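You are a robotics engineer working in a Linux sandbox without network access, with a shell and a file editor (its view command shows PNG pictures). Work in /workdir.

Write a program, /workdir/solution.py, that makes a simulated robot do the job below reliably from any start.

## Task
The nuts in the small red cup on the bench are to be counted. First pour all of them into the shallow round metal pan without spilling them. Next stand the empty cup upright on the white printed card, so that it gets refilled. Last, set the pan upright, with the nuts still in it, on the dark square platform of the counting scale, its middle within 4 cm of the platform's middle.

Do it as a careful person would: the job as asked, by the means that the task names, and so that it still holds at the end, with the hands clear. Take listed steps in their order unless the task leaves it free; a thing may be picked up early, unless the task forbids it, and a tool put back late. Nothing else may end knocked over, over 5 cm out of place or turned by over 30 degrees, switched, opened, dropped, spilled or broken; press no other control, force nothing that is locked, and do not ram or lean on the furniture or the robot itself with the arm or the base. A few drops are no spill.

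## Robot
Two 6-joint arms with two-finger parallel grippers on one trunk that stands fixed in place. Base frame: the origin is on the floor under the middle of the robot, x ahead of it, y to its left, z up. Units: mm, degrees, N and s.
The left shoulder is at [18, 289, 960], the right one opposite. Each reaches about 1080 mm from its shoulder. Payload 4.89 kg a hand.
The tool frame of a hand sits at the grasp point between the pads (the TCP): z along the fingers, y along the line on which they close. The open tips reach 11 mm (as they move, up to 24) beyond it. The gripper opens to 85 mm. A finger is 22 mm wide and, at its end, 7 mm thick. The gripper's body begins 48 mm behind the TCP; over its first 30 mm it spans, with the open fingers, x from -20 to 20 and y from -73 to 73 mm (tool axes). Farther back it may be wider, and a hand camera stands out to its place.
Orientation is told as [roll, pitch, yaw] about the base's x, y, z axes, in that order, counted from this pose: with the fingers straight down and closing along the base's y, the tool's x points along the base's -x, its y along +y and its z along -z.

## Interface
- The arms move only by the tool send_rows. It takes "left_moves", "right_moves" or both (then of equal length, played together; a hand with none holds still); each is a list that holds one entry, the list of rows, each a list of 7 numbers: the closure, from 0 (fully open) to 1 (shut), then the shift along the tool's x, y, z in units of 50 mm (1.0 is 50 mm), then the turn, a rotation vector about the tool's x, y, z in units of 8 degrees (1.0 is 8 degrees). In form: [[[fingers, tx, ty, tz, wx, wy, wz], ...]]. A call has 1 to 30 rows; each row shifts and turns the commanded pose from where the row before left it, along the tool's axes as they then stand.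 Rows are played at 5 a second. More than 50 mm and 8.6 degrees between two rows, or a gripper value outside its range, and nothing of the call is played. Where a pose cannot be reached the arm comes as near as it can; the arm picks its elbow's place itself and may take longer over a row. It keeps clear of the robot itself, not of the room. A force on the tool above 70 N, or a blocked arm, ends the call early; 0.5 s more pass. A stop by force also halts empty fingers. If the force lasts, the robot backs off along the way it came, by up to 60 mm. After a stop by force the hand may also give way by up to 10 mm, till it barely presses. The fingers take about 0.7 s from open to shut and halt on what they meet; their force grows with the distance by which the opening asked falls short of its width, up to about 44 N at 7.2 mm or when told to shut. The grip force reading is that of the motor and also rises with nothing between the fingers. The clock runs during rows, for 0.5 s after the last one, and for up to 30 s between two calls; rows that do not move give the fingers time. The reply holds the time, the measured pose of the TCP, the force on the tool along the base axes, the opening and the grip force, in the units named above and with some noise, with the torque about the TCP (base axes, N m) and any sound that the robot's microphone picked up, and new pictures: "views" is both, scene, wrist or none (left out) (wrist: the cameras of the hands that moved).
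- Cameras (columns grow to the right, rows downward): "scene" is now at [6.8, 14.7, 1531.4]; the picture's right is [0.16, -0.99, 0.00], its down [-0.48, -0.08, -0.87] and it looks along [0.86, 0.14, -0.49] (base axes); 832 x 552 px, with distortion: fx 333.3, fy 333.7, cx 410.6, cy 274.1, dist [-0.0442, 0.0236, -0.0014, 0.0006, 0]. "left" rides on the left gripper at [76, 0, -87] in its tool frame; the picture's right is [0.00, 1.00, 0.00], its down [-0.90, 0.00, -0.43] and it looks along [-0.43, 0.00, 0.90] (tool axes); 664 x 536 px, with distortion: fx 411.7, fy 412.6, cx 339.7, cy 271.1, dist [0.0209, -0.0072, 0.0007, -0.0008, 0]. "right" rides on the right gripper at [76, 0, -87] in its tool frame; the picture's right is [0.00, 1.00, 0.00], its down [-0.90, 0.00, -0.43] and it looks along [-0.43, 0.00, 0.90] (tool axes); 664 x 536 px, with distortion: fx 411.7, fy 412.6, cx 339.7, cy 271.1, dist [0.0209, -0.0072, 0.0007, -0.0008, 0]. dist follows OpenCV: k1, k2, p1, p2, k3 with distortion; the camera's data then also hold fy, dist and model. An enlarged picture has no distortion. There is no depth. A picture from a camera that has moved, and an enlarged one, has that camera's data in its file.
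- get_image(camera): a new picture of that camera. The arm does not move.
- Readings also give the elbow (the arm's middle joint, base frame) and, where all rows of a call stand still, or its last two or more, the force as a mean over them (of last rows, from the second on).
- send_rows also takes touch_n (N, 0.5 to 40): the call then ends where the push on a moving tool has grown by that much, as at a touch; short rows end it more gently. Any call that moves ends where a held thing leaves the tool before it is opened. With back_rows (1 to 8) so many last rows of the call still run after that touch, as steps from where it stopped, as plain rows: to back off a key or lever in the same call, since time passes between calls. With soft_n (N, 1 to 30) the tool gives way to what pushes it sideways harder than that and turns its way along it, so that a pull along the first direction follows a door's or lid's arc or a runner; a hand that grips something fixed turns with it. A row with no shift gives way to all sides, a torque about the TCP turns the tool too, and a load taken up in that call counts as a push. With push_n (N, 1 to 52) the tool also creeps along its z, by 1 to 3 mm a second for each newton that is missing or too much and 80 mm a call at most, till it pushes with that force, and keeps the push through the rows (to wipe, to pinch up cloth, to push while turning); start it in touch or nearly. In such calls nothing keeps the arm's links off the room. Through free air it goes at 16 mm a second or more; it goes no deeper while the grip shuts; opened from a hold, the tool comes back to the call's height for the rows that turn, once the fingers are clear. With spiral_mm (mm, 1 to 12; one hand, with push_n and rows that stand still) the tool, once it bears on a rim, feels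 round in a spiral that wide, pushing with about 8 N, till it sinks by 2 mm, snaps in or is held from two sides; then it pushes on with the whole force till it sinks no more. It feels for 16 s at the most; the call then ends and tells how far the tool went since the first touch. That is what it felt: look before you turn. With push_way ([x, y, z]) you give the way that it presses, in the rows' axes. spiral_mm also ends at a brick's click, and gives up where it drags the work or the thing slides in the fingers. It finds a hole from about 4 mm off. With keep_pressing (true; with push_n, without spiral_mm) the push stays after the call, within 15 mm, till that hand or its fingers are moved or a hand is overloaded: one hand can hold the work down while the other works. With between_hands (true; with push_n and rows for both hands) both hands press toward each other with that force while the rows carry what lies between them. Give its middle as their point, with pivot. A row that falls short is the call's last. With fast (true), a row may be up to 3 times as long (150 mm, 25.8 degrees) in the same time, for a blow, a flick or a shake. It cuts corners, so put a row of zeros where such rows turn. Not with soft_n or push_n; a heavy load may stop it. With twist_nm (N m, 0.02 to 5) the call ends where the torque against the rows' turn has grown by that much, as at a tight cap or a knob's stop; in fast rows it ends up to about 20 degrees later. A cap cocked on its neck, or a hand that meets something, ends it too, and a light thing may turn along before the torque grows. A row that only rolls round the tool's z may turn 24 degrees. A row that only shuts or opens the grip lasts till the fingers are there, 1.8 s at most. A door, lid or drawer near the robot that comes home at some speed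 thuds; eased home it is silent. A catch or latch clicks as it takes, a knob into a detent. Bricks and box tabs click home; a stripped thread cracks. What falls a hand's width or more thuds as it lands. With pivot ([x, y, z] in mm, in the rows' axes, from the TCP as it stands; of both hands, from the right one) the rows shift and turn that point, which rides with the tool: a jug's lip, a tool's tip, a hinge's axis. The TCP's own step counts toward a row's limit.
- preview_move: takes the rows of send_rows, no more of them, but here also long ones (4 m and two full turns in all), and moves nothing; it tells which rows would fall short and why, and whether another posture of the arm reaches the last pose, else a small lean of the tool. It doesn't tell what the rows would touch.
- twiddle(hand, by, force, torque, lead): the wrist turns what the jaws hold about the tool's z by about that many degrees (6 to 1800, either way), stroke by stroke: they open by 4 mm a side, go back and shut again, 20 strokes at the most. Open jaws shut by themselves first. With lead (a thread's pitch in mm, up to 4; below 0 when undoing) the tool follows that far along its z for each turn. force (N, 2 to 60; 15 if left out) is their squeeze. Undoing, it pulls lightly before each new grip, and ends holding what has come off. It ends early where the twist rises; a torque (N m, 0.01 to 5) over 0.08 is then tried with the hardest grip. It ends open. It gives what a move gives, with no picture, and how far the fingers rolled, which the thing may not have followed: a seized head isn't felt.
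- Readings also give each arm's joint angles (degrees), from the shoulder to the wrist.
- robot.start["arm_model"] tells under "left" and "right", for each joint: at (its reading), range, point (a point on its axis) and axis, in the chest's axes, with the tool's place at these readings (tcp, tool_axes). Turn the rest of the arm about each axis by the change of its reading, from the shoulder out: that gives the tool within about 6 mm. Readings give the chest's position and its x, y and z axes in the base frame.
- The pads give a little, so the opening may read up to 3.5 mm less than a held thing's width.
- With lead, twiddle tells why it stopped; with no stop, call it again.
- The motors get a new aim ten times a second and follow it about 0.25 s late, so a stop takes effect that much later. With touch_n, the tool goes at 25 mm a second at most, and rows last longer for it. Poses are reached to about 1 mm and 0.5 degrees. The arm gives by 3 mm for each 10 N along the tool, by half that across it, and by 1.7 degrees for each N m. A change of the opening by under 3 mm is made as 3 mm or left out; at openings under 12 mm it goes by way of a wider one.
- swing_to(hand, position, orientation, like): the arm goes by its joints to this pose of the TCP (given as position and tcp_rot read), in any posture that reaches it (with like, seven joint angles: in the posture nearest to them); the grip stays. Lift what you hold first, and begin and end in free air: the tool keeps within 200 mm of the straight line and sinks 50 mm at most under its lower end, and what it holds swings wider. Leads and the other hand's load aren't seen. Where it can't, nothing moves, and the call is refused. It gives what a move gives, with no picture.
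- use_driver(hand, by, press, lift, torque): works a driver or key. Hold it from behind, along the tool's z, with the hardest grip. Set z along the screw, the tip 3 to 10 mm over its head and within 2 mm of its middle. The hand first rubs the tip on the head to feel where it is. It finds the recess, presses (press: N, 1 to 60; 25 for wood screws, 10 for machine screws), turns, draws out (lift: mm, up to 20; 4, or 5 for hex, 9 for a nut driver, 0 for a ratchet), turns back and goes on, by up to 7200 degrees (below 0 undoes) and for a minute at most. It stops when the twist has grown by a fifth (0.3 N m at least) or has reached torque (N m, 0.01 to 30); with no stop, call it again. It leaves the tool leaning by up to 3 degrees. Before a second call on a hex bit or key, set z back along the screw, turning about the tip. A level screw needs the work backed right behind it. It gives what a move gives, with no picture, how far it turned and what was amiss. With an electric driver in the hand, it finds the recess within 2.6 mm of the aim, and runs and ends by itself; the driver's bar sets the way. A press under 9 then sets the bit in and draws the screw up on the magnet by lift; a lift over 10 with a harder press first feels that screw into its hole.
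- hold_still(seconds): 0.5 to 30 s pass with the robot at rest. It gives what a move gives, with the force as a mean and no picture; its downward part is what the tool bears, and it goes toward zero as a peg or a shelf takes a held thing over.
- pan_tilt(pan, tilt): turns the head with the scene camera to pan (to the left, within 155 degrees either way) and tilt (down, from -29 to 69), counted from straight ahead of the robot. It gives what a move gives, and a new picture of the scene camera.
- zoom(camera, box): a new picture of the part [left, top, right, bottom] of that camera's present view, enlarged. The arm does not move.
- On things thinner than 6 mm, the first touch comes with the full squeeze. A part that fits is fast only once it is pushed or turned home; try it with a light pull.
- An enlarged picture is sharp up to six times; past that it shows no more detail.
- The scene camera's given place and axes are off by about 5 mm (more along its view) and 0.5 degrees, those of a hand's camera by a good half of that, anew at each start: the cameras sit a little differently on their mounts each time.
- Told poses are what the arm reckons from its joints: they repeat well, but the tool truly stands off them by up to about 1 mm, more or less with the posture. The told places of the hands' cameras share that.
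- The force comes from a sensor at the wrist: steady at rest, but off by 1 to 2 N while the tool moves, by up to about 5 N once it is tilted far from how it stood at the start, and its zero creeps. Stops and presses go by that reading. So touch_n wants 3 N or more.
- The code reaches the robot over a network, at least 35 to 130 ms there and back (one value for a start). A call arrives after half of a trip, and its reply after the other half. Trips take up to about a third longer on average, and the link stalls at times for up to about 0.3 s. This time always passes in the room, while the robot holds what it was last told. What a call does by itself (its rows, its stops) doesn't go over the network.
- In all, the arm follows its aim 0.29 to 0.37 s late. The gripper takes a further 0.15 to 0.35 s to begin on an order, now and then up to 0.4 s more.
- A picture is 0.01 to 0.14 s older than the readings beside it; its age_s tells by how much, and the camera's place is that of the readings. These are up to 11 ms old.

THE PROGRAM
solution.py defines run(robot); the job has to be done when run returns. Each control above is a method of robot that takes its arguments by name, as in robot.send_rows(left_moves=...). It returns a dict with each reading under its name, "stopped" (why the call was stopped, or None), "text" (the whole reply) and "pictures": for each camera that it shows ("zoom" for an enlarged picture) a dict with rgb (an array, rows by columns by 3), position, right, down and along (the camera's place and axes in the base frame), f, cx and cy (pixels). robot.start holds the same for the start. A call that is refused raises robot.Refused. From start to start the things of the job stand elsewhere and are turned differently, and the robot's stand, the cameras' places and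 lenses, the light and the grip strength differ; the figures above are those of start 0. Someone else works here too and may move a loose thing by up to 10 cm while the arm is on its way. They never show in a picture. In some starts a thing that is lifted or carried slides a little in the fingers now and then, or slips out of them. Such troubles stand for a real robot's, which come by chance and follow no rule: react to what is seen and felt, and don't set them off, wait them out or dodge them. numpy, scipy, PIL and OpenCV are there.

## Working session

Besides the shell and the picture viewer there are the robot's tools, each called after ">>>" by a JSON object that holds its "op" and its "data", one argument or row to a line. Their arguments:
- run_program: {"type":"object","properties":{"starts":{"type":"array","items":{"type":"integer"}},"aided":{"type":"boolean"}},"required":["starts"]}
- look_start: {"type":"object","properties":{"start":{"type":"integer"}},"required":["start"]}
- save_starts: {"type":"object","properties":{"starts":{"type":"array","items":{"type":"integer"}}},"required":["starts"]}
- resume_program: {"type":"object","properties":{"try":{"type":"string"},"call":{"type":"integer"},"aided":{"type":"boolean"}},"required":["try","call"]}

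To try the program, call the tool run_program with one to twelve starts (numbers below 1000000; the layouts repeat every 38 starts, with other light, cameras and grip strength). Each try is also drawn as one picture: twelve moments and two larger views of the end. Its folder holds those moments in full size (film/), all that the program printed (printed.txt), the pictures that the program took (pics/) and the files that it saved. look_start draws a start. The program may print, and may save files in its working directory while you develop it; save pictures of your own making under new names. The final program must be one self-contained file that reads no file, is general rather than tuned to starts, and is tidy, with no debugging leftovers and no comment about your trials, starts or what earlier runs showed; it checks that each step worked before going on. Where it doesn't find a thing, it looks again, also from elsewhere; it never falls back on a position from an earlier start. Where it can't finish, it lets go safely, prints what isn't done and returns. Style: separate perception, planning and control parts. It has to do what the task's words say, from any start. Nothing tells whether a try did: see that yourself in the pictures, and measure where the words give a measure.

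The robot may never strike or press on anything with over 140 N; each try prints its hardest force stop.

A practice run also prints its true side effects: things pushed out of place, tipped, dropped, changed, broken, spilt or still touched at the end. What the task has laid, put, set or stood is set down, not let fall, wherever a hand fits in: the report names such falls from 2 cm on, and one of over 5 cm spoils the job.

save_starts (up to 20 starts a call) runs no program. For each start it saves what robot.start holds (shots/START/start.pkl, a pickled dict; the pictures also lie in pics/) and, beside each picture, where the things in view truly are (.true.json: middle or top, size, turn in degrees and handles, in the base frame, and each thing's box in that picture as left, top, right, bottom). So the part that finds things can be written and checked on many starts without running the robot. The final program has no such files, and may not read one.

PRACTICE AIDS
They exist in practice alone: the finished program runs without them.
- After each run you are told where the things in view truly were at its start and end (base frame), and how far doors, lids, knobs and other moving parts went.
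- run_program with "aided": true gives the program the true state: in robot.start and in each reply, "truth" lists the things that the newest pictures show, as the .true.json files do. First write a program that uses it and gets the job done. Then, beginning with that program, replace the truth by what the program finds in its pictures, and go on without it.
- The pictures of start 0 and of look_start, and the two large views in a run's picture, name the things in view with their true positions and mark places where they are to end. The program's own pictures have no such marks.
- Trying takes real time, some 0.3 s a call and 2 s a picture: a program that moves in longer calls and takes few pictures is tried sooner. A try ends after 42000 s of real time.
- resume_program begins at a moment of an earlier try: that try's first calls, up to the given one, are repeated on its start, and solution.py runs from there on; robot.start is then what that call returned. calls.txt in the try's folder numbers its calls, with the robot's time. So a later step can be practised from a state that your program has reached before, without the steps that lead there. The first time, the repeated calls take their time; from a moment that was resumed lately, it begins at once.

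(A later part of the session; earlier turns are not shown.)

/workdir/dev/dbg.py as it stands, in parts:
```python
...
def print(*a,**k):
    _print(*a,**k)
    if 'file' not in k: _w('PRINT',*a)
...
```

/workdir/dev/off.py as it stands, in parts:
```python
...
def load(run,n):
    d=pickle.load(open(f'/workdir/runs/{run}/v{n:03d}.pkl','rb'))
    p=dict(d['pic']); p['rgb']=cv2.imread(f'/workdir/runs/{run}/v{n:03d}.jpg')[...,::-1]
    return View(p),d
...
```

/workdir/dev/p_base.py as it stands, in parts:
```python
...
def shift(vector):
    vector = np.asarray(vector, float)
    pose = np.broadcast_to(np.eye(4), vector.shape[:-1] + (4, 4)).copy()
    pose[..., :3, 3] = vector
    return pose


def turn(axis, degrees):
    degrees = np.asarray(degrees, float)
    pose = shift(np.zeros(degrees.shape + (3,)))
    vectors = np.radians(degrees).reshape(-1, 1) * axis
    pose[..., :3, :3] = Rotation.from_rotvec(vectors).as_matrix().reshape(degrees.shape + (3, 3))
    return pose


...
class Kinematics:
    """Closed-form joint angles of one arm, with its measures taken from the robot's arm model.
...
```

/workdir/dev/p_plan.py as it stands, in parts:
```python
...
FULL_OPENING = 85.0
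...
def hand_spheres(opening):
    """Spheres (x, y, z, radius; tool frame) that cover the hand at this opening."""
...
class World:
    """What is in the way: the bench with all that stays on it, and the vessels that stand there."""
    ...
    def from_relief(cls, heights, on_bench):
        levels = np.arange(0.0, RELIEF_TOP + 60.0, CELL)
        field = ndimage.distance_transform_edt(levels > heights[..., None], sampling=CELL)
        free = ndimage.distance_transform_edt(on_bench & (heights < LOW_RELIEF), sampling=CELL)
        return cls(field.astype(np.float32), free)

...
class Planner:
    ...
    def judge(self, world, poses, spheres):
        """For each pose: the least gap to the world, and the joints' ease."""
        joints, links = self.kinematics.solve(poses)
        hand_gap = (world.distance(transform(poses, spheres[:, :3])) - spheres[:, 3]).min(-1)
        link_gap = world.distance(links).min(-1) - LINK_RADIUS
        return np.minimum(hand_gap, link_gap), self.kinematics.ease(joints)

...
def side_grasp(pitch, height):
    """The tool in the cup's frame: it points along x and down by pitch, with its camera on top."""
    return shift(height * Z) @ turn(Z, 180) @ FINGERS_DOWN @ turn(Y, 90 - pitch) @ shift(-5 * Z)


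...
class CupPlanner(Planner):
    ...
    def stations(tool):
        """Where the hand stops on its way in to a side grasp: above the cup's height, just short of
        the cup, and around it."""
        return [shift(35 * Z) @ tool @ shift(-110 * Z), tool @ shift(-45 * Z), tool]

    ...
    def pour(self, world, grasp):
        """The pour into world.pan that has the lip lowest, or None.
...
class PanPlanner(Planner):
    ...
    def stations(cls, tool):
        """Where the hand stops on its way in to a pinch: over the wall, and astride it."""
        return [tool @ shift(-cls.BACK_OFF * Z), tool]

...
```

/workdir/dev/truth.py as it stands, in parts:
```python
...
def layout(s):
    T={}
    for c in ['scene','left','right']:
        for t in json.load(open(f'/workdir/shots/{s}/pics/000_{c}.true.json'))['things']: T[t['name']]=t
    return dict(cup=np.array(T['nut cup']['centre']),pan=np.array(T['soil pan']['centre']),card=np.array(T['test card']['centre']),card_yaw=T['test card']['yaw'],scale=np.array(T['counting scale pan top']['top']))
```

```bash
cd /workdir/dev; cat p_ctrl.py; cat dbg.py
```

```text
# =================================================================================================
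# Control
# =================================================================================================

class Link:
    """The robot, with its newest readings."""

    def __init__(self, robot):
        self.robot = robot
        self.readings = dict(robot.start)

    def call(self, control, **arguments):
        try:
            reply = getattr(self.robot, control)(**arguments)
        except self.robot.Refused as refusal:
            raise Trouble(f"{control} was refused: {refusal}") from refusal
        self.readings.update(reply)
        return reply

    def look(self, camera):
        return View(self.call("get_image", camera=camera)["pictures"][camera])

    def look_over_bench(self, pan=0.0, tilt=42.0):
        """Turns the head, and enlarges the part of its picture that holds the work area."""
        view = View(self.call("pan_tilt", pan=pan, tilt=tilt)["pictures"]["scene"])
        corners = np.array(list(product(*WORK_AREA, (BENCH_Z, BENCH_Z + RELIEF_TOP / 2))))
        pixels = np.clip(view.project(corners), 0, view.size - 1)
        box = [int(value) for value in (*pixels.min(0), *pixels.max(0))]
        return View(self.call("zoom", camera="scene", box=box)["pictures"]["zoom"])


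class Arm:
    """One arm with its hand, and its grasp on the vessel that it is in charge of."""

    # For each row: mm and degrees at the most.
    BRISK, LOADED, GENTLE, POURING, FEELING = (40, 7), (22, 5), (10, 3), (5, 1.5), (1.6, 1)

    def __init__(self, link, hand, flipped, vessel):
        self.link, self.hand, self.vessel = link, hand, vessel
        self.kinematics = Kinematics(link.readings, hand, flipped)
        self.closure = 1 - min(self.width / FULL_OPENING, 1)
        self.grasp = None
        picture = link.readings["pictures"][hand]
        camera = shift(picture["position"])
        camera[:3, :3] = np.transpose([picture["right"], picture["down"], picture["along"]])
        self.camera = np.linalg.inv(self.pose) @ camera

    def reading(self, name):
        return self.link.readings[f"{self.hand}_{name}"]

    @property
    def pose(self):
        return pose_from_reading(self.reading("position"), self.reading("tcp_rot"))

    @property
    def width(self):
        return self.reading("width")

    @property
    def grips(self):
        """Whether the opening is that of a hand that holds its vessel."""
        return self.vessel.grip_widths[0] < self.width < self.vessel.grip_widths[1]

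    @property
    def load_pose(self):
        return self.pose @ np.linalg.inv(self.grasp)

    def look(self):
        return self.link.look(self.hand)

    def send(self, rows, **options):
        return self.link.call("send_rows", **{f"{self.hand}_moves": [rows]}, **options)["stopped"]

    def follow(self, waypoints, pace, **options):
        """Plays the way through the waypoints. Returns why it was stopped, or None."""
        poses = [self.pose, *interpolate([self.pose, *waypoints], *pace)]
        rows = [[self.closure, *(place_of(np.linalg.inv(a) @ b) / 50).tolist(),
                 *(rotation_between(a, b) / 8).tolist()] for a, b in zip(poses[:-1], poses[1:])]
        for first in range(0, len(rows), 30):
            stopped = self.send(rows[first:first + 30], **options)
            if stopped:
                return stopped
        return None

    def move(self, waypoints, pace, **options):
        """Goes through the waypoints, and checks that the tool arrived."""
        stopped = self.follow(waypoints, pace, **options)
        if stopped:
            raise Trouble(f"the {self.hand} hand was {stopped}")
        if not self.is_at(waypoints[-1]):
            raise Trouble(f"the {self.hand} hand did not get where it was sent")

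    def is_at(self, pose):
        return (np.linalg.norm(place_of(self.pose) - place_of(pose)) < 6
                and np.linalg.norm(rotation_between(self.pose, pose)) < 3)

    def swing(self, pose):
        """Goes to the pose by the joints, into the posture that the kinematics stand for."""
        self.link.call("swing_to", hand=self.hand, position=place_of(pose).tolist(),
                       orientation=orientation_reading(pose).tolist(),
                       like=self.kinematics.seven_joints(pose))
        if not self.is_at(pose) or self.reading("joint angles")[5] * self.kinematics.wrist_sign < 0:
            raise Trouble(f"the {self.hand} arm did not take up its posture")

    def set_opening(self, opening):
        self.closure = 1 - opening / FULL_OPENING
        self.send([[self.closure, 0, 0, 0, 0, 0, 0]])

    def wait(self, seconds):
        self.link.call("hold_still", seconds=seconds)

    def lower_onto(self, level, touch):
        """Lowers what the hand holds till it bears on something."""
        drop = self.load_pose[2, 3] - level + SLIDE_ALLOWANCE
        if not self.follow([shift(-drop * Z) @ self.pose], self.FEELING, touch_n=touch):
            raise Trouble(f"what the {self.hand} hand lowered met nothing")


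# ---- development only ----
import pickle, sys, time, traceback
_f=open('log.txt','w')
def _w(*a): print(*a,file=_f,flush=True)
_S={'truth':{},'n':0,'pic':0,'job':None}
def _r(v): return np.round(v,1).tolist() if isinstance(v,(np.ndarray,float,np.floating)) else v
class _Log:
    def append(s,e): _w('      .',*[round(float(x),2) if isinstance(x,(float,np.floating)) else _r(x) for x in e])
LOG=_Log()
_N={'cup':'nut cup','pan':'soil pan','card':'test card','platform':'counting scale pan top'}
def _true(name):
    t=_S['truth'].get(_N[name]); return None if t is None else np.array(t.get('centre',t.get('top')))
_call=Link.call
def _dcall(self,control,**kw):
    rep=_call(self,control,**kw); _S['n']+=1
    for t in rep.get('truth') or []:
        old=_S['truth'].get(t['name']); _S['truth'][t['name']]=t
        if old and t['name'] in _N.values() and 'centre' in t:
            d=np.array(t['centre'])-old['centre']; j=_S['job']
            held=(t['name']=='nut cup' and j.right.closure==1) or (t['name']=='soil pan' and j.left.closure==1)
            if np.linalg.norm(d)>2.5 and not held: _w('!! MOVED',t['name'],old['centre'],'->',t['centre'],'tilt',t['tilt'])
    st=' < '.join(f.name for f in traceback.extract_stack()[::-1] if f.name in vars(Job) and f.name not in('run','persist'))
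    h='left' if ('left_moves' in kw or kw.get('camera')=='left') else 'right'
    extra=''
    if control=='send_rows':
        extra=f"{h} n={len(kw[h+'_moves'][0])} p={rep[h+'_position']} w={rep[h+'_width']} F={rep[h+'_ft_force']} {(rep['stopped'] or '')[:110]}"
        j=_S['job']; arm=getattr(j,h); nm='cup' if h=='right' else 'pan'
        if arm.closure==1 and _true(nm) is not None: extra+=f" inhand={np.round(transform(np.linalg.inv(arm.pose),_true(nm)[None])[0]).tolist()} tilt={_S['truth'][_N[nm]]['tilt']}"
    for c,p in (rep.get('pictures') or {}).items():
        if control in('get_image','zoom'):
            extra+=c; j=_S['job']
            pickle.dump(dict(pic={k:v for k,v in p.items() if k!='rgb'},cam=c,truth=dict(_S['truth']),where=st,tool={a.hand:a.pose for a in(j.left,j.right)},grasp={a.hand:a.grasp for a in(j.left,j.right)},seen=dict(j.last_seen)),open(f"v{_S['n']:03d}.pkl",'wb'))
            cv2.imwrite(f"v{_S['n']:03d}.jpg",p['rgb'][...,::-1],[cv2.IMWRITE_JPEG_QUALITY,97,cv2.IMWRITE_JPEG_SAMPLING_FACTOR,cv2.IMWRITE_JPEG_SAMPLING_FACTOR_444])
    snd=[l for l in rep['text'].split('\n') if 'sound' in l.lower() or 'heard' in l.lower()]
    _w(f"{_S['n']} t={rep.get('t')} {control} [{st}] {extra}",*snd)
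    return rep
Link.call=_dcall
_spot=Job.spot
def _dspot(self,name,view,anywhere=False):
    r=_spot(self,name,view,anywhere); t=_true(name)
    _w('   spot',name,None if r is None else _r(r),'' if r is None or t is None else f'err {_r((r-t)[:2])}'); return r
Job.spot=_dspot
_sih=Job.see_in_hand
def _dsih(self,arm):
    r=_sih(self,arm); nm=arm.vessel.name; t=_true(nm); c=transform(arm.load_pose,np.array([[0,0,arm.vessel.height/2]]))[0]
    _w('   inhand',_r(place_of(arm.grasp)),'tilt',_r(tilt_of(arm.load_pose)),'' if t is None else f"err {_r(c-t)} true tilt {_S['truth'][_N[nm]]['tilt']}"); return r
Job.see_in_hand=_dsih
_rel=bench_relief
def bench_relief(views,known,platform):
    r=_rel(views,known,platform); pickle.dump(dict(known=known,platform=platform,out=r,pos=[v.position for v in views]),open('relief.pkl','wb')); return r
_print=print
def print(*a,**k):
    _print(*a,**k)
    if 'file' not in k: _w('PRINT',*a)
def run(robot):
    for t in robot.start.get('truth') or []: _S['truth'][t['name']]=t
    j=_S['job']=Job(robot); j.run()
```

```bash
cd /workdir/dev; cat p_task.py
```

```text
# =================================================================================================
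# The job
# =================================================================================================

class Job:
    LEFT_REST = shift([430.0, 430.0, 1250.0]) @ FINGERS_DOWN
    RIGHT_ASIDE = shift([430.0, -430.0, 1250.0]) @ FINGERS_DOWN
    RIGHT_REST = shift([560.0, -440.0, 1130.0]) @ turn(Z, 25) @ side_grasp(30, 0)
    TRIES = 5

    def __init__(self, robot):
        self.link = Link(robot)
        self.left = Arm(self.link, "left", flipped=False, vessel=PAN)
        self.right = Arm(self.link, "right", flipped=True, vessel=CUP)
        self.pan_planner = PanPlanner(self.left.kinematics)
        self.cup_planner = CupPlanner(self.right.kinematics)
        self.world = self.card = self.platform = None
        self.last_seen = {}     # where each thing's middle was last known to be
        self.bad_pinches = []   # azimuths around the pan at which its wall could not be pinched
        self.poured = False

    def run(self):
        steps = [("find the things", self.survey),
                 ("pour the nuts into the pan", self.pour_nuts),
                 ("stand the cup on the card", self.stand_cup_on_card),
                 ("set the pan on the scale", self.set_pan_on_scale)]
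        for number, (name, step) in enumerate(steps):
            if not self.persist(name, step):
                print("Not done:", "; ".join(name for name, _ in steps[number:]))
                return
        print("Done: the nuts are in the pan, the cup is on the card, the pan is on the scale.")

    def persist(self, name, step):
        """Does a step. After any trouble the hands are freed, and it begins anew by looking."""
        for _ in range(self.TRIES):
            try:
                step()
                return True
            except Trouble as trouble:
                print(f"Trying to {name}: {trouble}.")
                self.free_hands()
        return False

    # ---- Looking --------------------------------------------------------------------------------

    def survey(self):
        """Finds the four things with the head, measures them with the hands, and maps the rest."""
        self.left.move([self.LEFT_REST], Arm.BRISK)
        if self.right.reading("joint angles")[5] > 0:
            self.right.move([self.RIGHT_ASIDE], Arm.BRISK)
        overview = self.link.look_over_bench()
        self.right.swing(self.RIGHT_REST)
        rough = {name: self.spot(name, overview) for name in ("cup", "pan", "card", "platform")}
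        for name, place in rough.items():
            if place is None:
                self.search(name)

        views = [overview]
        for name, azimuths in (("cup", (-30, -45, -60)), ("platform", (-35, -25, -50)),
                               ("pan", (-60, -45, -30))):
            views.append(self.watch(self.last_seen[name], azimuths))
            if self.spot(name, views[-1]) is None:
                self.search(name)
        if rough["platform"] is not None:
            overview.position += self.last_seen["platform"] - rough["platform"]
        views.append(self.right.look())
        if self.spot("card", views[-1]) is None:
            self.spot("card", overview)

        things = [self.last_seen["cup"] + CUP.surface(), self.last_seen["pan"] + PAN.surface(),
                  transform(self.card, box_corners(CARD_SIZE, 0.0)),
                  transform(self.platform, np.vstack([
                      box_corners(PLATFORM_SIZE, PLATFORM_LIP),
                      box_corners(SCALE_SIZE, SCALE_HEIGHT) + (BENCH_Z - PLATFORM_Z) * Z]))]
        known = [things] + [things + finger_outlines(view, arm.camera) for view, arm in
                            zip(views[1:], [self.left] * 3 + [self.right])]
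        self.world = replace(World.from_relief(*bench_relief(views, known, self.platform)),
                             cup=self.last_seen["cup"], pan=self.last_seen["pan"])

    def spot(self, name, view, anywhere=False):
        """Looks for a thing in the view and notes where it is. Returns its middle, or None."""
        finder = {"cup": find_cup,
                  "pan": partial(find_pan, platform=self.platform),
                  "card": partial(find_card, cup=self.world and self.world.cup),
                  "platform": find_platform}[name]
        found = finder(view, None if anywhere else self.last_seen.get(name))
        if found is None:
            return None
        if name in ("card", "platform"):
            setattr(self, name, found)
            found = place_of(found)
        self.note(name, found)
        return found

    def note(self, name, place):
        self.last_seen[name] = place
        if self.world is not None and name in ("cup", "pan"):
            self.world = replace(self.world, **{name: place})

    def watch(self, target, azimuths=(-60, -70, -50, -40)):
        """Brings the left hand's camera to bear on the target, and takes a picture."""
        pose = self.pan_planner.viewpoint(self.left.camera, target, azimuths)
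        if np.linalg.norm(place_of(pose) - place_of(self.left.pose)) > 30:
            self.travel(self.left, pose)
        return self.left.look()

    def locate(self, name):
        """Where the thing is now: seen by the left hand where it last was, or searched for."""
        found = self.spot(name, self.watch(self.last_seen[name]))
        return self.search(name) if found is None else found

    def search(self, name):
        """Looks for a thing from other sides, with the head and with the left hand."""
        def views():
            self.travel(self.right, self.RIGHT_REST)
            if name in self.last_seen:
                yield self.watch(self.last_seen[name], (-20, -35, -50)), False
            self.travel(self.left, self.LEFT_REST)
            for pan in (0.0, -20.0, 20.0):
                yield self.link.look_over_bench(pan), True
            for y in (300.0, 50.0, -200.0, -350.0):
                yield self.watch(np.array([740.0, y, BENCH_Z]), (-30, -50, -70)), True

        for view, anywhere in views():
            found = self.spot(name, view, anywhere)
            if found is not None:
                closer = self.spot(name, self.watch(found, (-35, -50, -65))) if anywhere else None
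                return found if closer is None else closer
        raise Trouble(f"the {name} is nowhere in sight")

    def see_in_hand(self, arm):
        """Measures how the vessel sits in the fingers now. Returns the picture."""
        if arm.width < arm.vessel.grip_widths[0]:
            self.note(arm.vessel.name, at_height(place_of(arm.load_pose), BENCH_Z))
            arm.grasp = None
            raise Trouble(f"the {arm.vessel.name} has slipped out of the fingers")
        view = arm.look()
        seen = (held_pan if arm is self.left else held_cup)(view, arm.pose, arm.grasp)
        if seen is not None:
            arm.grasp = seen
        return view

    # ---- Moving, with either vessel -------------------------------------------------------------

    def planner_of(self, arm):
        return self.pan_planner if arm is self.left else self.cup_planner

    def route(self, arm, goal):
        if self.world is None:
            return [goal]
        if arm.grasp is None:
            return self.planner_of(arm).route(self.world, arm.pose, goal, hand_spheres(arm.width))
        spheres = loaded_hand(arm.width, arm.vessel, arm.grasp)
        return self.planner_of(arm).route(self.world, arm.pose, goal, spheres, low=True)

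    def travel(self, arm, goal):
        """Takes the hand, and what it holds, to the goal by a free way."""
        if not arm.is_at(goal):
            arm.move(self.route(arm, goal), Arm.BRISK if arm.grasp is None else Arm.LOADED)

    def lift(self, arm, grasp):
        """Lifts the vessel that the fingers have closed on, and checks that it came along."""
        arm.grasp = grasp
        self.world = replace(self.world, **{arm.vessel.name: None})
        arm.move([shift(CARRY_HEIGHT * Z) @ arm.pose], Arm.GENTLE)
        self.check_grasp(arm)

    def check_grasp(self, arm):
        """Measures the grasp, and gives it up if it is no longer a safe one."""
        self.see_in_hand(arm)
        least, greatest = self.planner_of(arm).SAFE_GRASP_HEIGHTS
        if not (arm.grips and least < arm.grasp[2, 3] < greatest and tilt_of(arm.load_pose) < 14):
            raise Trouble(f"the {arm.vessel.name} has slid in the fingers")

    def carry(self, arm, pose):
        """Brings the held vessel to the pose. The grasp is checked before the way leads upward."""
        way = self.route(arm, pose @ arm.grasp)
        level = list(takewhile(lambda tool: tool[2, 3] < arm.pose[2, 3] + 10, way))
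        if 2 < len(level) < len(way):
            arm.move(level, Arm.LOADED)
            self.check_grasp(arm)
        self.travel(arm, pose @ arm.grasp)

    def set_down(self, arm, foot):
        """Lowers the vessel, held over that place, till it stands; lets go and draws back."""
        name = arm.vessel.name
        self.see_in_hand(arm)
        height = np.clip(arm.load_pose[2, 3] - foot[2], 6.0, CARRY_HEIGHT)
        heading = azimuth_of(arm.load_pose[:3, 0])
        arm.move([shift(foot + height * Z) @ turn(Z, heading) @ arm.grasp], Arm.GENTLE)
        for _ in range(3):
            arm.lower_onto(foot[2], touch=4.5 if arm is self.left else 3.5)
            self.see_in_hand(arm)
            if arm.load_pose[2, 3] < foot[2] + 12:
                break
        else:
            arm.move([shift(CARRY_HEIGHT * Z) @ arm.pose], Arm.GENTLE)
            raise Trouble(f"something is in the way under the {name}")
        self.note(name, at_height(place_of(arm.load_pose), foot[2]))
        self.let_go(arm)

    def let_go(self, arm):
        planner = self.planner_of(arm)
        arm.set_opening(planner.OPENING)
        arm.grasp = None
        arm.move(planner.stations(arm.pose)[-2::-1], Arm.GENTLE)

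    def put_back(self, arm):
        """Sets the held vessel down on the nearest place that is free for it."""
        self.see_in_hand(arm)
        here = place_of(arm.load_pose)
        if self.poured and arm is self.left and level_distance(here, place_of(self.platform)) < 90:
            places = [place_of(self.platform)]
        else:
            other = self.last_seen["cup" if arm is self.left else "pan"]
            taken = [(other, CUP.rim_radius + PAN.rim_radius + 10)]
            places = free_places(self.world, arm.vessel, taken, here)[:300:2]
        for foot in places:
            if level_distance(foot, here) < 15:
                return self.set_down(arm, at_height(here, foot[2]))
            pose = self.planner_of(arm).standing(self.world, foot, arm.grasp, arm.load_pose)
            if pose is not None:
                self.travel(arm, shift(CARRY_HEIGHT * Z) @ pose @ arm.grasp)
                return self.set_down(arm, foot)
        raise Trouble(f"there is no free place for the {arm.vessel.name}")

    def free_hands(self):
        """Sets down whatever is held, and draws hands that are low over the bench back and up."""
        for arm in (self.right, self.left):
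            for _ in range(3):
                try:
                    if arm.grasp is not None:
                        self.put_back(arm)
                    elif arm.pose[2, 3] < BENCH_Z + 110:
                        self.let_go(arm)
                    break
                except Trouble as trouble:
                    print(f"Freeing the {arm.hand} hand: {trouble}.")

    # ---- The cup --------------------------------------------------------------------------------

    def take_cup(self):
        """Grasps the cup from the side, looking again at each stop on the way in, and lifts it."""
        arm = self.right
        arm.set_opening(FULL_OPENING)
        for _ in range(self.TRIES):
            tool, grasp = self.plan_cup_grasp()
            tool = self.approach(arm, tool)
            if tool is not None:
                break
        else:
            raise Trouble("the cup does not stay in one place")
        arm.move([tool], Arm.GENTLE, touch_n=10)
        seen = held_cup(arm.look(), arm.pose, grasp)
        if seen is None or level_distance(place_of(seen), place_of(grasp)) > 9:
            raise Trouble("the cup is not between the fingers")
        arm.set_opening(0.0)
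        if not arm.grips:
            raise Trouble("the fingers did not close on the cup")
        self.lift(arm, grasp)

    def approach(self, arm, tool):
        """Goes to the last stop before the grasp, looking for the vessel at each stop.

        Returns the grasping pose as corrected by those looks, or None if the vessel is elsewhere.
        """
        name, stations = arm.vessel.name, self.planner_of(arm).stations
        self.travel(arm, stations(tool)[0])
        for number in range(len(stations(tool)) - 1):
            if number:
                arm.move([stations(tool)[number]], Arm.GENTLE, touch_n=10)
            expected = self.last_seen[name]
            seen = self.spot(name, arm.look())
            if seen is None or np.linalg.norm(seen - expected) > 12:
                arm.move(stations(tool)[:1], Arm.GENTLE)
                if seen is None:
                    self.search(name)
                    self.travel(self.left, self.LEFT_REST)
                return None
            tool = shift(seen - expected) @ tool
        return tool

    def plan_cup_grasp(self):
        """The best grasp from which the rest of the cup's errand can be done."""
        for tool, grasp in self.cup_planner.grasps(self.world, self.world.cup):
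            if self.poured or self.cup_planner.pour(replace(self.world, cup=None), grasp):
                return tool, grasp
        raise Trouble("the hand has no room to take the cup for pouring")

    def pour_nuts(self):
        arm = self.right
        if arm.grasp is None:
            self.locate("pan")
            grasp = side_grasp(*CupPlanner.GRASPS[0])
            if self.cup_planner.pour(replace(self.world, cup=None), grasp) is None:
                self.travel(arm, self.RIGHT_REST)
                self.bring_pan_nearer(grasp)
                self.locate("pan")
            self.take_cup()

        for _ in range(self.TRIES):
            pan = self.locate("pan")
            pour = self.cup_planner.pour(self.world, arm.grasp)
            if pour is None:
                raise Trouble("the pan is out of reach for pouring")
            self.carry(arm, pour.poses[0] @ np.linalg.inv(arm.grasp))
            if self.pan_is_still_at(pan):
                self.check_grasp(arm)
                if self.tip_cup(pour, pan):
                    break
        else:
            raise Trouble("the pan does not stay in one place")
        if nuts_in_cup(self.see_in_hand(arm), arm.load_pose):
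            raise Trouble("there are still nuts in the cup")
        self.poured = True

    def pan_is_still_at(self, place):
        seen = find_pan(self.left.look(), place)
        return seen is not None and level_distance(seen, place) < 8

    def tip_cup(self, pour, pan):
        """Tips the cup in stages and turns it back up. False if the pan was moved meanwhile."""
        arm = self.right
        tilt = 0.0
        try:
            for next_tilt in (40.0, 70.0, 90.0, 100.0, 110.0, 120.0, 140.0):
                if np.linalg.norm(place_of(arm.grasp) - place_of(pour.grasp)) > 4:
                    refitted = self.cup_planner.lowest_pour(self.world, pour.cups, arm.grasp)
                    if refitted is None:
                        raise Trouble("the cup has slid in the fingers")
                    pour = refitted
                    arm.move(pour.between(tilt, tilt), Arm.POURING)
                tilt, poses = next_tilt, pour.between(tilt, next_tilt)[1:]
                arm.move(poses, Arm.POURING if tilt > 70 else Arm.GENTLE)
                if 90 < tilt <= 120:
                    arm.wait(0.5)
                view = self.see_in_hand(arm)
                if tilt <= 90 and not self.pan_is_still_at(pan):
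                    return False
            for _ in range(3):
                if not nuts_in_cup(view, arm.load_pose):
                    break
                arm.move([shift(6 * Z) @ arm.pose, arm.pose] * 4, Arm.GENTLE)
                view = self.see_in_hand(arm)
            return True
        finally:
            if arm.grasp is not None:
                reached = 10 * np.floor(tilt_of(arm.load_pose) / 10 + 0.2)
                arm.move(pour.between(max(min(reached, tilt), 0), 0), Arm.LOADED)

    def stand_cup_on_card(self):
        arm = self.right
        if arm.grasp is None:
            self.travel(arm, self.RIGHT_REST)
            self.locate("cup")
            self.locate("card")
            if self.cup_is_on_card(self.left.look()):
                return
            self.travel(self.left, self.LEFT_REST)
            self.take_cup()
        for _ in range(self.TRIES):
            card = self.last_seen["card"]
            pose = self.cup_planner.standing(self.world, card, arm.grasp, arm.load_pose)
            if pose is None:
                raise Trouble("the hand has no room to stand the cup on the card")
            self.carry(arm, shift(CARRY_HEIGHT * Z) @ pose)
            self.spot("card", self.watch(card))     # unless it shows elsewhere, it is under the hand
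            if level_distance(self.last_seen["card"], card) < 15:
                break
            self.travel(self.left, self.LEFT_REST)
        else:
            raise Trouble("the card does not stay in one place")
        self.set_down(arm, card)
        if not self.cup_is_on_card(arm.look()) and not self.cup_is_on_card(self.watch(card)):
            raise Trouble("the cup does not stand on the card")

    def cup_is_on_card(self, view):
        cup, card = (self.spot(name, view) for name in ("cup", "card"))
        if cup is None or card is None:
            return False
        LOG.append(('oncard', offsets_in(self.card, cup)))
        return np.all(offsets_in(self.card, cup) < np.divide(CARD_SIZE, 2) - CUP.foot_radius + 6)

    # ---- The pan --------------------------------------------------------------------------------

    def bring_pan_nearer(self, grasp):
        """Moves the empty pan to a free place where the right hand can pour into it."""
        taken = [(self.world.cup, PAN.rim_radius + CUP.rim_radius + 60),
                 (self.last_seen["card"], PAN.rim_radius + 130)]
        toward = 0.75 * self.world.pan + 0.25 * self.right.kinematics.base
        for foot in free_places(self.world, PAN, taken, toward)[:120:3]:
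            world = replace(self.world, pan=foot)
            if (self.cup_planner.pour(replace(world, cup=None), grasp)
                    and self.cup_planner.grasps(world, world.cup)
                    and self.pan_planner.transfers(self.world, foot)):
                self.move_pan(foot)
                return
        raise Trouble("there is no place for the pan within the right hand's reach")

    def move_pan(self, goal):
        arm = self.left
        heading = self.take_pan(goal)
        self.carry(arm, shift(goal + CARRY_HEIGHT * Z) @ turn(Z, heading))
        self.set_down(arm, goal)

    def plan_pan_transfer(self, goal):
        for pick, heading, grasp in self.pan_planner.transfers(self.world, goal):
            azimuth = azimuth_of(place_of(pick) - self.world.pan)
            if all(abs((azimuth - bad + 180) % 360 - 180) > 35 for bad in self.bad_pinches[-2:]):
                return pick, heading, grasp
        raise Trouble("the left hand has no room to take the pan there")

    def take_pan(self, goal):
        """Pinches the pan's wall and lifts it a little. Returns its heading for the goal."""
        arm = self.left
        arm.set_opening(PanPlanner.OPENING)
        for _ in range(self.TRIES):
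            tool, heading, grasp = self.plan_pan_transfer(goal)
            tool = self.approach(arm, tool)
            if tool is not None:
                break
        else:
            raise Trouble("the pan does not stay in one place")

        pan = tool @ np.linalg.inv(grasp)
        self.bad_pinches.append(azimuth_of(place_of(tool) - place_of(pan)))
        arm.move([tool @ shift(-50 * Z)], Arm.GENTLE)
        if arm.follow([tool], Arm.POURING, touch_n=6):
            arm.move([arm.pose @ shift(-4 * Z)], Arm.POURING)
        for _ in range(2):
            if np.linalg.norm(place_of(arm.pose) - place_of(tool)) > 11:
                break
            arm.set_opening(0.0)
            if arm.grips:
                self.bad_pinches.pop()
                self.lift(arm, np.linalg.inv(pan) @ arm.pose)
                return heading
            arm.set_opening(PanPlanner.OPENING)
            arm.move([arm.pose @ shift(-8 * Z)], Arm.POURING)
        raise Trouble("the fingers did not get to the pan's bare wall")

    def set_pan_on_scale(self):
        if self.left.grasp is not None:
            self.put_back(self.left)
        self.travel(self.right, self.RIGHT_REST)
        self.locate("pan")
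        if not self.pan_is_on_platform():
            if self.last_seen["pan"][2] < PLATFORM_Z:
                self.locate("platform")
            self.move_pan(self.last_seen["platform"])
            self.locate("pan")
            if not self.pan_is_on_platform():
                raise Trouble("the pan does not stand in the middle of the platform")
        self.travel(self.left, self.LEFT_REST)

    def pan_is_on_platform(self):
        return level_distance(self.last_seen["pan"], self.last_seen["platform"]) < 22


def run(robot):
    Job(robot).run()
```

```bash
cd /workdir/dev; cat feas2.py; cat p_see0.py; cat ed.py; cat off.py; cat st.py; cat truth.py; ls ../runs; ls ../shots | head -50
```

```text
import pickle,time,sys
for f in('p_base','p_see0','p_plan'): exec(open(f'/workdir/dev/{f}.py').read())
sys.path.insert(0,'/workdir/dev'); from truth import layout
st=pickle.load(open('/workdir/shots/0/start.pkl','rb'))
KR,KL=Kinematics(st,'right',True),Kinematics(st,'left',False)
print({k:np.round(v,1) for k,v in vars(KL).items() if np.ndim(v)==0}, np.round(side_grasp(25,38),2)[:3].tolist())
cp,pp=CupPlanner(KR),PanPlanner(KL)
for s in range(38):
    L=layout(s); t=time.time()
    foot=lambda p,z=BENCH_Z:np.array([p[0],p[1],z])
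    w=replace(World.from_relief(*true_relief(L['scale'])),cup=foot(L['cup']),pan=foot(L['pan']))
    G=cp.grasps(w,w.cup); out=f'{s:2d} '
    if not G: print(out,'no grasp'); continue
    tool,g=G[0]; w2=replace(w,cup=None)
    out+=f"hd {azimuth_of(tool[:3,2]):3.0f} pitch {tilt_of(tool)-90:.0f} z {g[2,3]:.0f} gap {cp.judge(w2,tool[None],hand_spheres(85))[0][0]:.0f}"
    po=cp.pour(w2,g)
    if po is None: out+=' NO POUR'
    else:
        lip=[transform(p@np.linalg.inv(g),ring(35,75,72))[:,2].min()-860 for p in po.poses]
        q=KR.solve(po.poses)[0]
        out+=f" lip {np.round(lip[8:]).astype(int).tolist()} hd {azimuth_of(po.poses[0][:3,2]):.0f} q6 {q[-1,5]:.0f} ease {KR.ease(q).min():.0f}"
    try: T=cp.set_down(w2,foot(L['card'],CARD_Z),g); out+=f" card hd {azimuth_of(T[:3,2]):.0f}"
    except Trouble: out+=' NO CARD'
    tr=pp.transfers(replace(w,cup=foot(L['card'])),L['scale'])
    if not tr: out+=' NO PAN'
    else:
        a,b,g=tr[0]; out+=f" pan az {azimuth_of(place_of(a)-w.pan):.0f}>{azimuth_of(place_of(b)-L['scale']):.0f} lean {180-tilt_of(a):.0f} ease {KL.ease(KL.solve(shift(44*Z)@b)[0]):.0f}"
    print(out,f'{time.time()-t:.1f}s')
CELL=5.0; RELIEF_TOP=250.0; LOW_RELIEF=10.0
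GRID=np.stack(np.meshgrid(np.arange(*WORK_AREA[0],CELL),np.arange(*WORK_AREA[1],CELL),indexing='ij'),-1)
def true_relief(sc):
    d=GRID-sc[:2]; H=np.zeros(GRID.shape[:2])
    def box(x0,x1,y0,y1,h): H[(d[...,0]>=x0)&(d[...,0]<=x1)&(d[...,1]>=y0)&(d[...,1]<=y1)]=h
    box(-128,128,-116,116,62); box(-92,92,-102,102,82); box(-85,85,-95,95,72)
    box(-90,-30,365,455,25); box(-35,150,342,478,85); box(-10,150,350,470,140); box(40,140,-345,-195,40); box(-20,300,560,900,230)
    return H,(d[...,0]>-290)&(d[...,1]>-400)
def sub(f,a,b):
    s=open(f).read(); assert s.count(a)==1,(f,a[:60],s.count(a)); open(f,'w').write(s.replace(a,b))
def between(f,a,b,new):
    s=open(f).read(); i=s.index(a); j=s.index(b,i); open(f,'w').write(s[:i]+new+s[j:])
import pickle, cv2, numpy as np, glob, sys, os
class _L(list):
    pass
LOG=_L()
for f in ('p_base','p_see','p_plan','p_ctrl','p_task'):
    exec(open(f'/workdir/dev/{f}.py').read())
N={'cup':'nut cup','pan':'soil pan','card':'test card','platform':'counting scale pan top'}
def load(run,n):
    d=pickle.load(open(f'/workdir/runs/{run}/v{n:03d}.pkl','rb'))
    p=dict(d['pic']); p['rgb']=cv2.imread(f'/workdir/runs/{run}/v{n:03d}.jpg')[...,::-1]
    return View(p),d
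def true(d,name):
    t=d['truth'].get(N[name]); return None if t is None else np.array(t.get('centre',t.get('top')),float)
def draw(view,pts,img=None,col=(0,255,0)):
    if img is None: img=np.ascontiguousarray(view.rgb[...,::-1]).astype(np.uint8)
    for p in view.project(pts): cv2.circle(img,(int(round(p[0])),int(round(p[1]))),1,col,-1)
    return img
import sys,re,glob,os
for d in sys.argv[1:]:
    L=open(d+'/log.txt').read().split('\n')
    calls=[l for l in L if re.match(r'\d+ t=',l)]; t=[re.match(r'\d+ t=(\S+)',l)[1] for l in calls]; t=[x for x in t if x!='None']
    print('==',os.path.basename(d.rstrip('/')),len(calls),'calls',t[-1],'s')
    n=0; prev=None
    for l in L:
        m=re.match(r'(\d+) t=\S+ (\w+) \[(\w*)',l)
        if m: n=m[1]
        h=re.search(r'(left|right) n=.*inhand=\[([^\]]*)\]',l)
        if h:
            v=[float(x) for x in h[2].split(',')]
            if prev and prev[0]==h[1] and 3.5<sum((a-b)**2 for a,b in zip(v,prev[1]))**.5<150: print('  ',n,'slide',h[1],m[3],[round(a-b) for a,b in zip(v,prev[1])])
            prev=(h[1],v)
        elif m and m[2]=='send_rows': prev=None
        if l.startswith('PRINT') and 'Done:' not in l or 'MOVED' in l: print('  ',n,l[:170].replace('.0',''))
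        elif m and ('sound' in l.lower() or 'heard' in l.lower()): print('  ',n,m[3],'SOUND',l[-70:])
        elif 'spot' in l and 'None' in l: print('  ',n,l.strip())
        elif 'oncard' in l and 0: print('  ',n,l.strip())
import json, numpy as np
def layout(s):
    T={}
    for c in ['scene','left','right']:
        for t in json.load(open(f'/workdir/shots/{s}/pics/000_{c}.true.json'))['things']: T[t['name']]=t
    return dict(cup=np.array(T['nut cup']['centre']),pan=np.array(T['soil pan']['centre']),card=np.array(T['test card']['centre']),card_yaw=T['test card']['yaw'],scale=np.array(T['counting scale pan top']['top']))
003_start0
004_start0
004_start1
004_start2
004_start3
004_start4
004_start5
005_start1
006_start1
007_start1
008_start1
009_start0
009_start1
009_start2
009_start3
010_start10
010_start11
010_start12
010_start13
010_start14
010_start15
010_start4
010_start5
010_start6
010_start7
010_start8
010_start9
011_start12
011_start16
011_start17
011_start18
011_start19
011_start20
011_start21
011_start22
011_start23
011_start24
011_start25
011_start26
0
1
10
11
12
13
14
15
16
17
18
19
2
20
21
22
23
24
25
26
27
28
29
3
30
31
32
33
34
35
36
37
38
39
4
5
6
7
8
9
```

```bash
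cd /workdir/dev; python3 -c "
from truth import *
for s in range(40):
    L=layout(s); print(s,*[f'{k} {np.round(v[:2]).astype(int).tolist()}' if np.ndim(v) else f'{k} {v:.0f}' for k,v in L.items()], 'cup-scale',np.round((L['cup']-L['scale'])[:2]).astype(int).tolist(),'cup-pan',int(np.linalg.norm((L['cup']-L['pan'])[:2])))
"; ls ../runs/011_start12 | head -80
```

```text
0 cup [661, -30] pan [829, 220] card [764, -324] card_yaw -156 scale [870, -30] cup-scale [-209, 0] cup-pan 301
1 cup [659, -169] pan [710, 200] card [657, -344] card_yaw -142 scale [870, -30] cup-scale [-211, -139] cup-pan 372
2 cup [583, -5] pan [613, 194] card [754, -286] card_yaw -17 scale [820, -30] cup-scale [-237, 25] cup-pan 201
3 cup [644, -7] pan [675, 245] card [656, -314] card_yaw 167 scale [870, 20] cup-scale [-226, -27] cup-pan 253
4 cup [683, -13] pan [783, 211] card [708, -152] card_yaw 25 scale [920, -30] cup-scale [-237, 17] cup-pan 245
5 cup [672, -77] pan [657, 197] card [820, -265] card_yaw -171 scale [870, -30] cup-scale [-198, -47] cup-pan 274
6 cup [692, 141] pan [682, 275] card [723, -233] card_yaw -177 scale [870, 20] cup-scale [-178, 121] cup-pan 134
7 cup [686, 37] pan [730, 212] card [710, -392] card_yaw -130 scale [920, -30] cup-scale [-234, 67] cup-pan 180
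8 cup [717, 22] pan [792, 268] card [747, -272] card_yaw 110 scale [920, 20] cup-scale [-203, 2] cup-pan 257
9 cup [643, -186] pan [688, 143] card [664, -454] card_yaw 17 scale [870, -80] cup-scale [-227, -106] cup-pan 332
10 cup [643, 48] pan [723, 193] card [656, -254] card_yaw 125 scale [870, -30] cup-scale [-227, 78] cup-pan 165
11 cup [690, -135] pan [666, 268] card [792, -278] card_yaw 97 scale [870, -30] cup-scale [-180, -105] cup-pan 403
12 cup [768, 148] pan [663, 276] card [699, -304] card_yaw -61 scale [870, -30] cup-scale [-102, 178] cup-pan 165
13 cup [621, -179] pan [692, 168] card [638, -372] card_yaw -89 scale [820, -80] cup-scale [-199, -99] cup-pan 354
14 cup [695, -39] pan [736, 249] card [724, -360] card_yaw 174 scale [920, -30] cup-scale [-225, -9] cup-pan 290
15 cup [637, 1] pan [678, 276] card [773, -248] card_yaw -128 scale [870, -30] cup-scale [-233, 31] cup-pan 278
16 cup [705, -102] pan [712, 263] card [810, -283] card_yaw -10 scale [920, -30] cup-scale [-215, -72] cup-pan 365
17 cup [741, -123] pan [719, 348] card [757, -360] card_yaw -151 scale [920, -30] cup-scale [-179, -93] cup-pan 471
18 cup [682, -95] pan [858, 196] card [804, -334] card_yaw -38 scale [870, -30] cup-scale [-188, -65] cup-pan 340
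19 cup [684, 8] pan [734, 197] card [790, -249] card_yaw -163 scale [920, -30] cup-scale [-236, 38] cup-pan 195
20 cup [649, 29] pan [666, 376] card [667, -185] card_yaw -118 scale [870, -30] cup-scale [-221, 59] cup-pan 347
21 cup [706, 107] pan [722, 246] card [750, -314] card_yaw 101 scale [920, -30] cup-scale [-214, 137] cup-pan 139
22 cup [668, -90] pan [710, 200] card [757, -378] card_yaw -173 scale [870, -30] cup-scale [-202, -60] cup-pan 293
23 cup [618, 27] pan [673, 254] card [717, -307] card_yaw -100 scale [820, 20] cup-scale [-202, 7] cup-pan 233
24 cup [615, 12] pan [709, 169] card [626, -312] card_yaw -103 scale [820, -80] cup-scale [-205, 92] cup-pan 182
25 cup [673, -167] pan [671, 332] card [777, -398] card_yaw 170 scale [870, -30] cup-scale [-197, -137] cup-pan 499
26 cup [663, 42] pan [672, 236] card [771, -256] card_yaw 2 scale [870, -30] cup-scale [-207, 72] cup-pan 194
27 cup [604, 84] pan [781, 129] card [675, -403] card_yaw 57 scale [820, -80] cup-scale [-216, 164] cup-pan 182
28 cup [706, -84] pan [802, 195] card [708, -379] card_yaw -18 scale [920, -30] cup-scale [-214, -54] cup-pan 295
29 cup [734, -146] pan [727, 265] card [730, -363] card_yaw -50 scale [920, -30] cup-scale [-186, -116] cup-pan 411
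30 cup [640, -16] pan [728, 237] card [752, -303] card_yaw -171 scale [870, 20] cup-scale [-230, -36] cup-pan 267
31 cup [740, -78] pan [732, 131] card [809, -298] card_yaw -34 scale [920, -80] cup-scale [-180, 2] cup-pan 209
32 cup [684, -55] pan [721, 198] card [690, -347] card_yaw 109 scale [870, -30] cup-scale [-186, -25] cup-pan 255
33 cup [682, 11] pan [669, 349] card [719, -233] card_yaw 167 scale [870, 20] cup-scale [-188, -9] cup-pan 338
34 cup [678, -48] pan [710, 250] card [653, -272] card_yaw 38 scale [870, 20] cup-scale [-192, -68] cup-pan 299
35 cup [585, -35] pan [621, 226] card [698, -395] card_yaw 135 scale [820, -30] cup-scale [-235, -5] cup-pan 263
36 cup [644, -48] pan [879, 250] card [782, -263] card_yaw -133 scale [870, 20] cup-scale [-226, -68] cup-pan 379
37 cup [651, -231] pan [735, 215] card [766, -360] card_yaw 89 scale [870, -30] cup-scale [-219, -201] cup-pan 453
38 cup [661, -30] pan [829, 220] card [764, -324] card_yaw -156 scale [870, -30] cup-scale [-209, 0] cup-pan 301
39 cup [659, -169] pan [710, 200] card [657, -344] card_yaw -142 scale [870, -30] cup-scale [-211, -139] cup-pan 372
calls.txt
film
film.png
log.txt
pics
printed.txt
relief.pkl
solution.py
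v004.jpg
v004.pkl
v007.jpg
v007.pkl
v009.jpg
v009.pkl
v011.jpg
v011.pkl
v012.jpg
v012.pkl
v013.jpg
v013.pkl
v016.jpg
v016.pkl
v018.jpg
v018.pkl
v020.jpg
v020.pkl
v023.jpg
v023.pkl
v024.jpg
v024.pkl
v025.jpg
v025.pkl
v026.jpg
v026.pkl
v029.jpg
v029.pkl
v032.jpg
v032.pkl
v035.jpg
v035.pkl
v037.jpg
v037.pkl
v039.jpg
v039.pkl
v042.jpg
v042.pkl
v043.jpg
v043.pkl
v044.jpg
v044.pkl
v045.jpg
v045.pkl
v048.jpg
v048.pkl
v051.jpg
v051.pkl
v053.jpg
v053.pkl
v055.jpg
v055.pkl
v059.jpg
v059.pkl
v062.jpg
v062.pkl
v064.jpg
v064.pkl
v068.jpg
v068.pkl
v071.jpg
v071.pkl
v073.jpg
v073.pkl
```

View /workdir/shots/12/pics/000_scene.png

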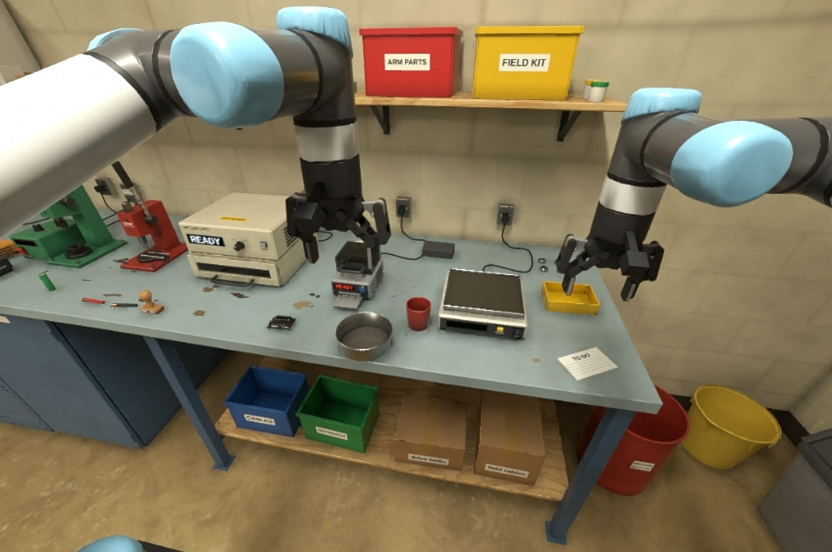

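```bash
cd /workdir; cat runs/011_start12/printed.txt; grep -v '^      \.' runs/011_start12/log.txt | cut -c1-230 | sed -n 14,62p
```

```text
Trying to pour the nuts into the pan: there is no free way for the hand.
Trying to pour the nuts into the pan: there is no free way for the hand.
Trying to pour the nuts into the pan: the right hand was stopped in row 5 (right hand): the force on the tool changed by as much as was asked; the commanded pose now lies on the row's line, as far along as the tool got.
Trying to pour the nuts into the pan: the right hand was stopped in row 5 (right hand): the force on the tool changed by as much as was asked; the commanded pose now lies on the row's line, as far along as the tool got.
Trying to pour the nuts into the pan: the right hand was stopped in row 5 (right hand): the force on the tool changed by as much as was asked; the commanded pose now lies on the row's line, as far along as the tool got.
Not done: pour the nuts into the pan; stand the cup on the card; set the pan on the scale
9 t=None get_image [watch < survey] left
   spot platform [861.7, -29.6, 932.0] err [-8.3, 0.4]
10 t=19.8 send_rows [travel < watch < survey] left n=10 p=[560.6, 448.3, 1193.9] w=85.2 F=[0.4, -0.2, 0.3] 
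11 t=None get_image [watch < survey] left
   spot pan [658.0, 277.7, 860.0] err [-5.0, 1.7]
12 t=None get_image [survey] right
   spot card [699.7, -303.1, 862.0] err [0.7, 0.9]
13 t=None get_image [watch < locate < pour_nuts] left
   spot pan [658.1, 277.6, 860.0] err [-4.9, 1.6]
14 t=22.9 send_rows [take_cup < pour_nuts] right n=1 p=[556.3, -441.8, 1132.4] w=85.2 F=[0.4, 0.3, 0.5] 
15 t=27.1 send_rows [travel < approach < take_cup < pour_nuts] right n=16 p=[663.0, 154.0, 983.2] w=85.2 F=[-0.2, 0.7, -0.8] 
16 t=None get_image [approach < take_cup < pour_nuts] right
   spot cup [764.1, 146.8, 860.0] err [-3.9, -1.2]
17 t=31.4 send_rows [approach < take_cup < pour_nuts] right n=9 p=[719.6, 151.4, 919.1] w=85.2 F=[-0.3, 0.5, -0.8] 
18 t=None get_image [approach < take_cup < pour_nuts] right
   spot cup [763.7, 146.3, 860.0] err [-4.3, -1.7]
19 t=34.0 send_rows [take_cup < pour_nuts] right n=5 p=[758.9, 145.8, 900.1] w=85.2 F=[-0.5, 0.5, -0.5] 
20 t=None get_image [take_cup < pour_nuts] right
21 t=36.2 send_rows [take_cup < pour_nuts] right n=1 p=[758.7, 145.7, 900.3] w=66.5 F=[-0.5, -0.2, 3.0]  inhand=[2.0, -0.0, 9.0] tilt=0
22 t=37.7 send_rows [lift < take_cup < pour_nuts] right n=4 p=[758.3, 145.6, 933.2] w=66.5 F=[0.1, 0.8, -2.8]  inhand=[1.0, -0.0, 10.0] tilt=0
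23 t=None get_image [see_in_hand < check_grasp < lift < take_cup < pour_nuts] right
   inhand [-5.6, 1.4, 33.9] tilt 0.7 err [-4.3, -1.3, 5.8] true tilt 0
24 t=None get_image [watch < locate < pour_nuts] left
   spot pan [659.6, 274.7, 860.0] err [-3.4, -1.3]
PRINT Trying to pour the nuts into the pan: there is no free way for the hand.
25 t=None get_image [see_in_hand < put_back < free_hands] right
   inhand [-5.7, 1.3, 33.6] tilt 0.8 err [-4.2, -1.2, 6.1] true tilt 0
26 t=None get_image [see_in_hand < set_down < put_back < free_hands] right
   inhand [-5.6, 1.3, 33.6] tilt 0.7 err [-4.2, -1.2, 6.2] true tilt 0
27 t=39.8 send_rows [set_down < put_back < free_hands] right n=1 p=[758.5, 145.4, 928.2] w=66.5 F=[0.2, 0.5, -2.1]  inhand=[1.0, -0.0, 10.0] tilt=1
28 t=44.5 send_rows [set_down < put_back < free_hands] right n=30 p=[759.6, 146.4, 900.4] w=66.5 F=[-0.3, 0.4, -0.6] stopped in row 21 (right hand): the force on the tool changed by as much as was asked; the commanded pose now  in
29 t=None get_image [see_in_hand < set_down < put_back < free_hands] right
   inhand [-5.4, 1.5, 33.5] tilt 0.4 err [-4.2, -1.6, 6.4] true tilt 0
30 t=46.1 send_rows [let_go < set_down < put_back < free_hands] right n=1 p=[759.6, 146.4, 900.4] w=85.2 F=[0.1, 0.1, -0.7] 
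31 t=49.6 send_rows [let_go < set_down < put_back < free_hands] right n=14 p=[661.0, 154.2, 983.1] w=85.2 F=[-0.2, 0.2, -0.8] 
32 t=None get_image [watch < locate < pour_nuts] left
   spot pan [658.0, 277.9, 860.0] err [-5.0, 1.9]
33 t=51.0 send_rows [take_cup < pour_nuts] right n=1 p=[660.8, 154.3, 983.3] w=85.2 F=[0.1, 0.5, -0.9] 
34 t=52.2 send_rows [travel < approach < take_cup < pour_nuts] right n=1 p=[660.6, 154.4, 989.1] w=85.2 F=[-0.4, 0.8, -1.8] 
35 t=None get_image [approach < take_cup < pour_nuts] right
   spot cup [764.6, 144.8, 860.0] err [-4.4, -1.2]
36 t=56.5 send_rows [approach < take_cup < pour_nuts] right n=9 p=[720.0, 147.4, 927.0] w=85.2 F=[-0.2, 0.8, -0.6] 
37 t=None get_image [approach < take_cup < pour_nuts] right
   spot cup [765.2, 144.4, 860.0] err [-3.8, -1.6]
38 t=59.2 send_rows [take_cup < pour_nuts] right n=5 p=[760.5, 145.5, 907.8] w=85.2 F=[-0.5, 1.0, -1.4] 
39 t=None get_image [take_cup < pour_nuts] right
40 t=61.4 send_rows [take_cup < pour_nuts] right n=1 p=[760.5, 145.5, 908.2] w=67.2 F=[-0.2, 0.5, -0.7]  inhand=[-6.0, -0.0, 12.0] tilt=0
41 t=63.0 send_rows [lift < take_cup < pour_nuts] right n=4 p=[760.1, 143.9, 941.3] w=67.2 F=[0.1, 0.8, -2.9]  inhand=[-6.0, -1.0, 12.0] tilt=0
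42 t=None get_image [see_in_hand < check_grasp < lift < take_cup < pour_nuts] right
```

```bash
cd /workdir/dev; cat > t12.py <<'E'
exec(open('/workdir/dev/off.py').read())
st=pickle.load(open('/workdir/shots/12/start.pkl','rb'))
KR,KL=Kinematics(st,'right',True),Kinematics(st,'left',False)
cp=CupPlanner(KR)
R=pickle.load(open('/workdir/runs/011_start12/relief.pkl','rb'))
w=replace(World.from_relief(*R['out']),cup=np.array([768,148,860.]),pan=np.array([663,276,860.]))
print(R['platform'].round(2))
for p,h in cp.GRASPS+((55,50),(65,54),(75,56)):
    g=side_grasp(p,h)
    tools = shift(w.cup) @ turn(Z, cp.HEADINGS) @ g
    way_in = [tools @ shift(-back * Z) for back in (0, 15, 30, 45, 70)]
    way_in = np.stack(way_in + cp.stations(tools)[:1], axis=1)
    gap, ease = cp.judge(replace(w, cup=None), way_in, hand_spheres(FULL_OPENING))
    up=cp.judge(replace(w, cup=None), shift(80*Z)@tools, hand_spheres(66))[1]
    print(p,h,[(int(a),int(b),int(c),int(d)) for a,b,c,d in zip(cp.HEADINGS,gap.min(1),ease.min(1),up) if b>-3 and c>0], cp.pour(replace(w,cup=None),g) is not None)
E
python3 t12.py
```

```text
[[-2.0000e-02 -1.0000e+00  0.0000e+00  8.6169e+02]
 [ 1.0000e+00 -2.0000e-02  0.0000e+00 -2.9630e+01]
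 [ 0.0000e+00  0.0000e+00  1.0000e+00  9.3200e+02]
 [ 0.0000e+00  0.0000e+00  0.0000e+00  1.0000e+00]]
25 38 [(-5, 0, 5, -2), (0, -2, 23, 9)] True
25 46 [(-5, 4, 2, -2), (0, 0, 23, 6)] True
35 42 [] True
45 44 [] False
55 50 [] False
65 54 [] False
75 56 [] False
```

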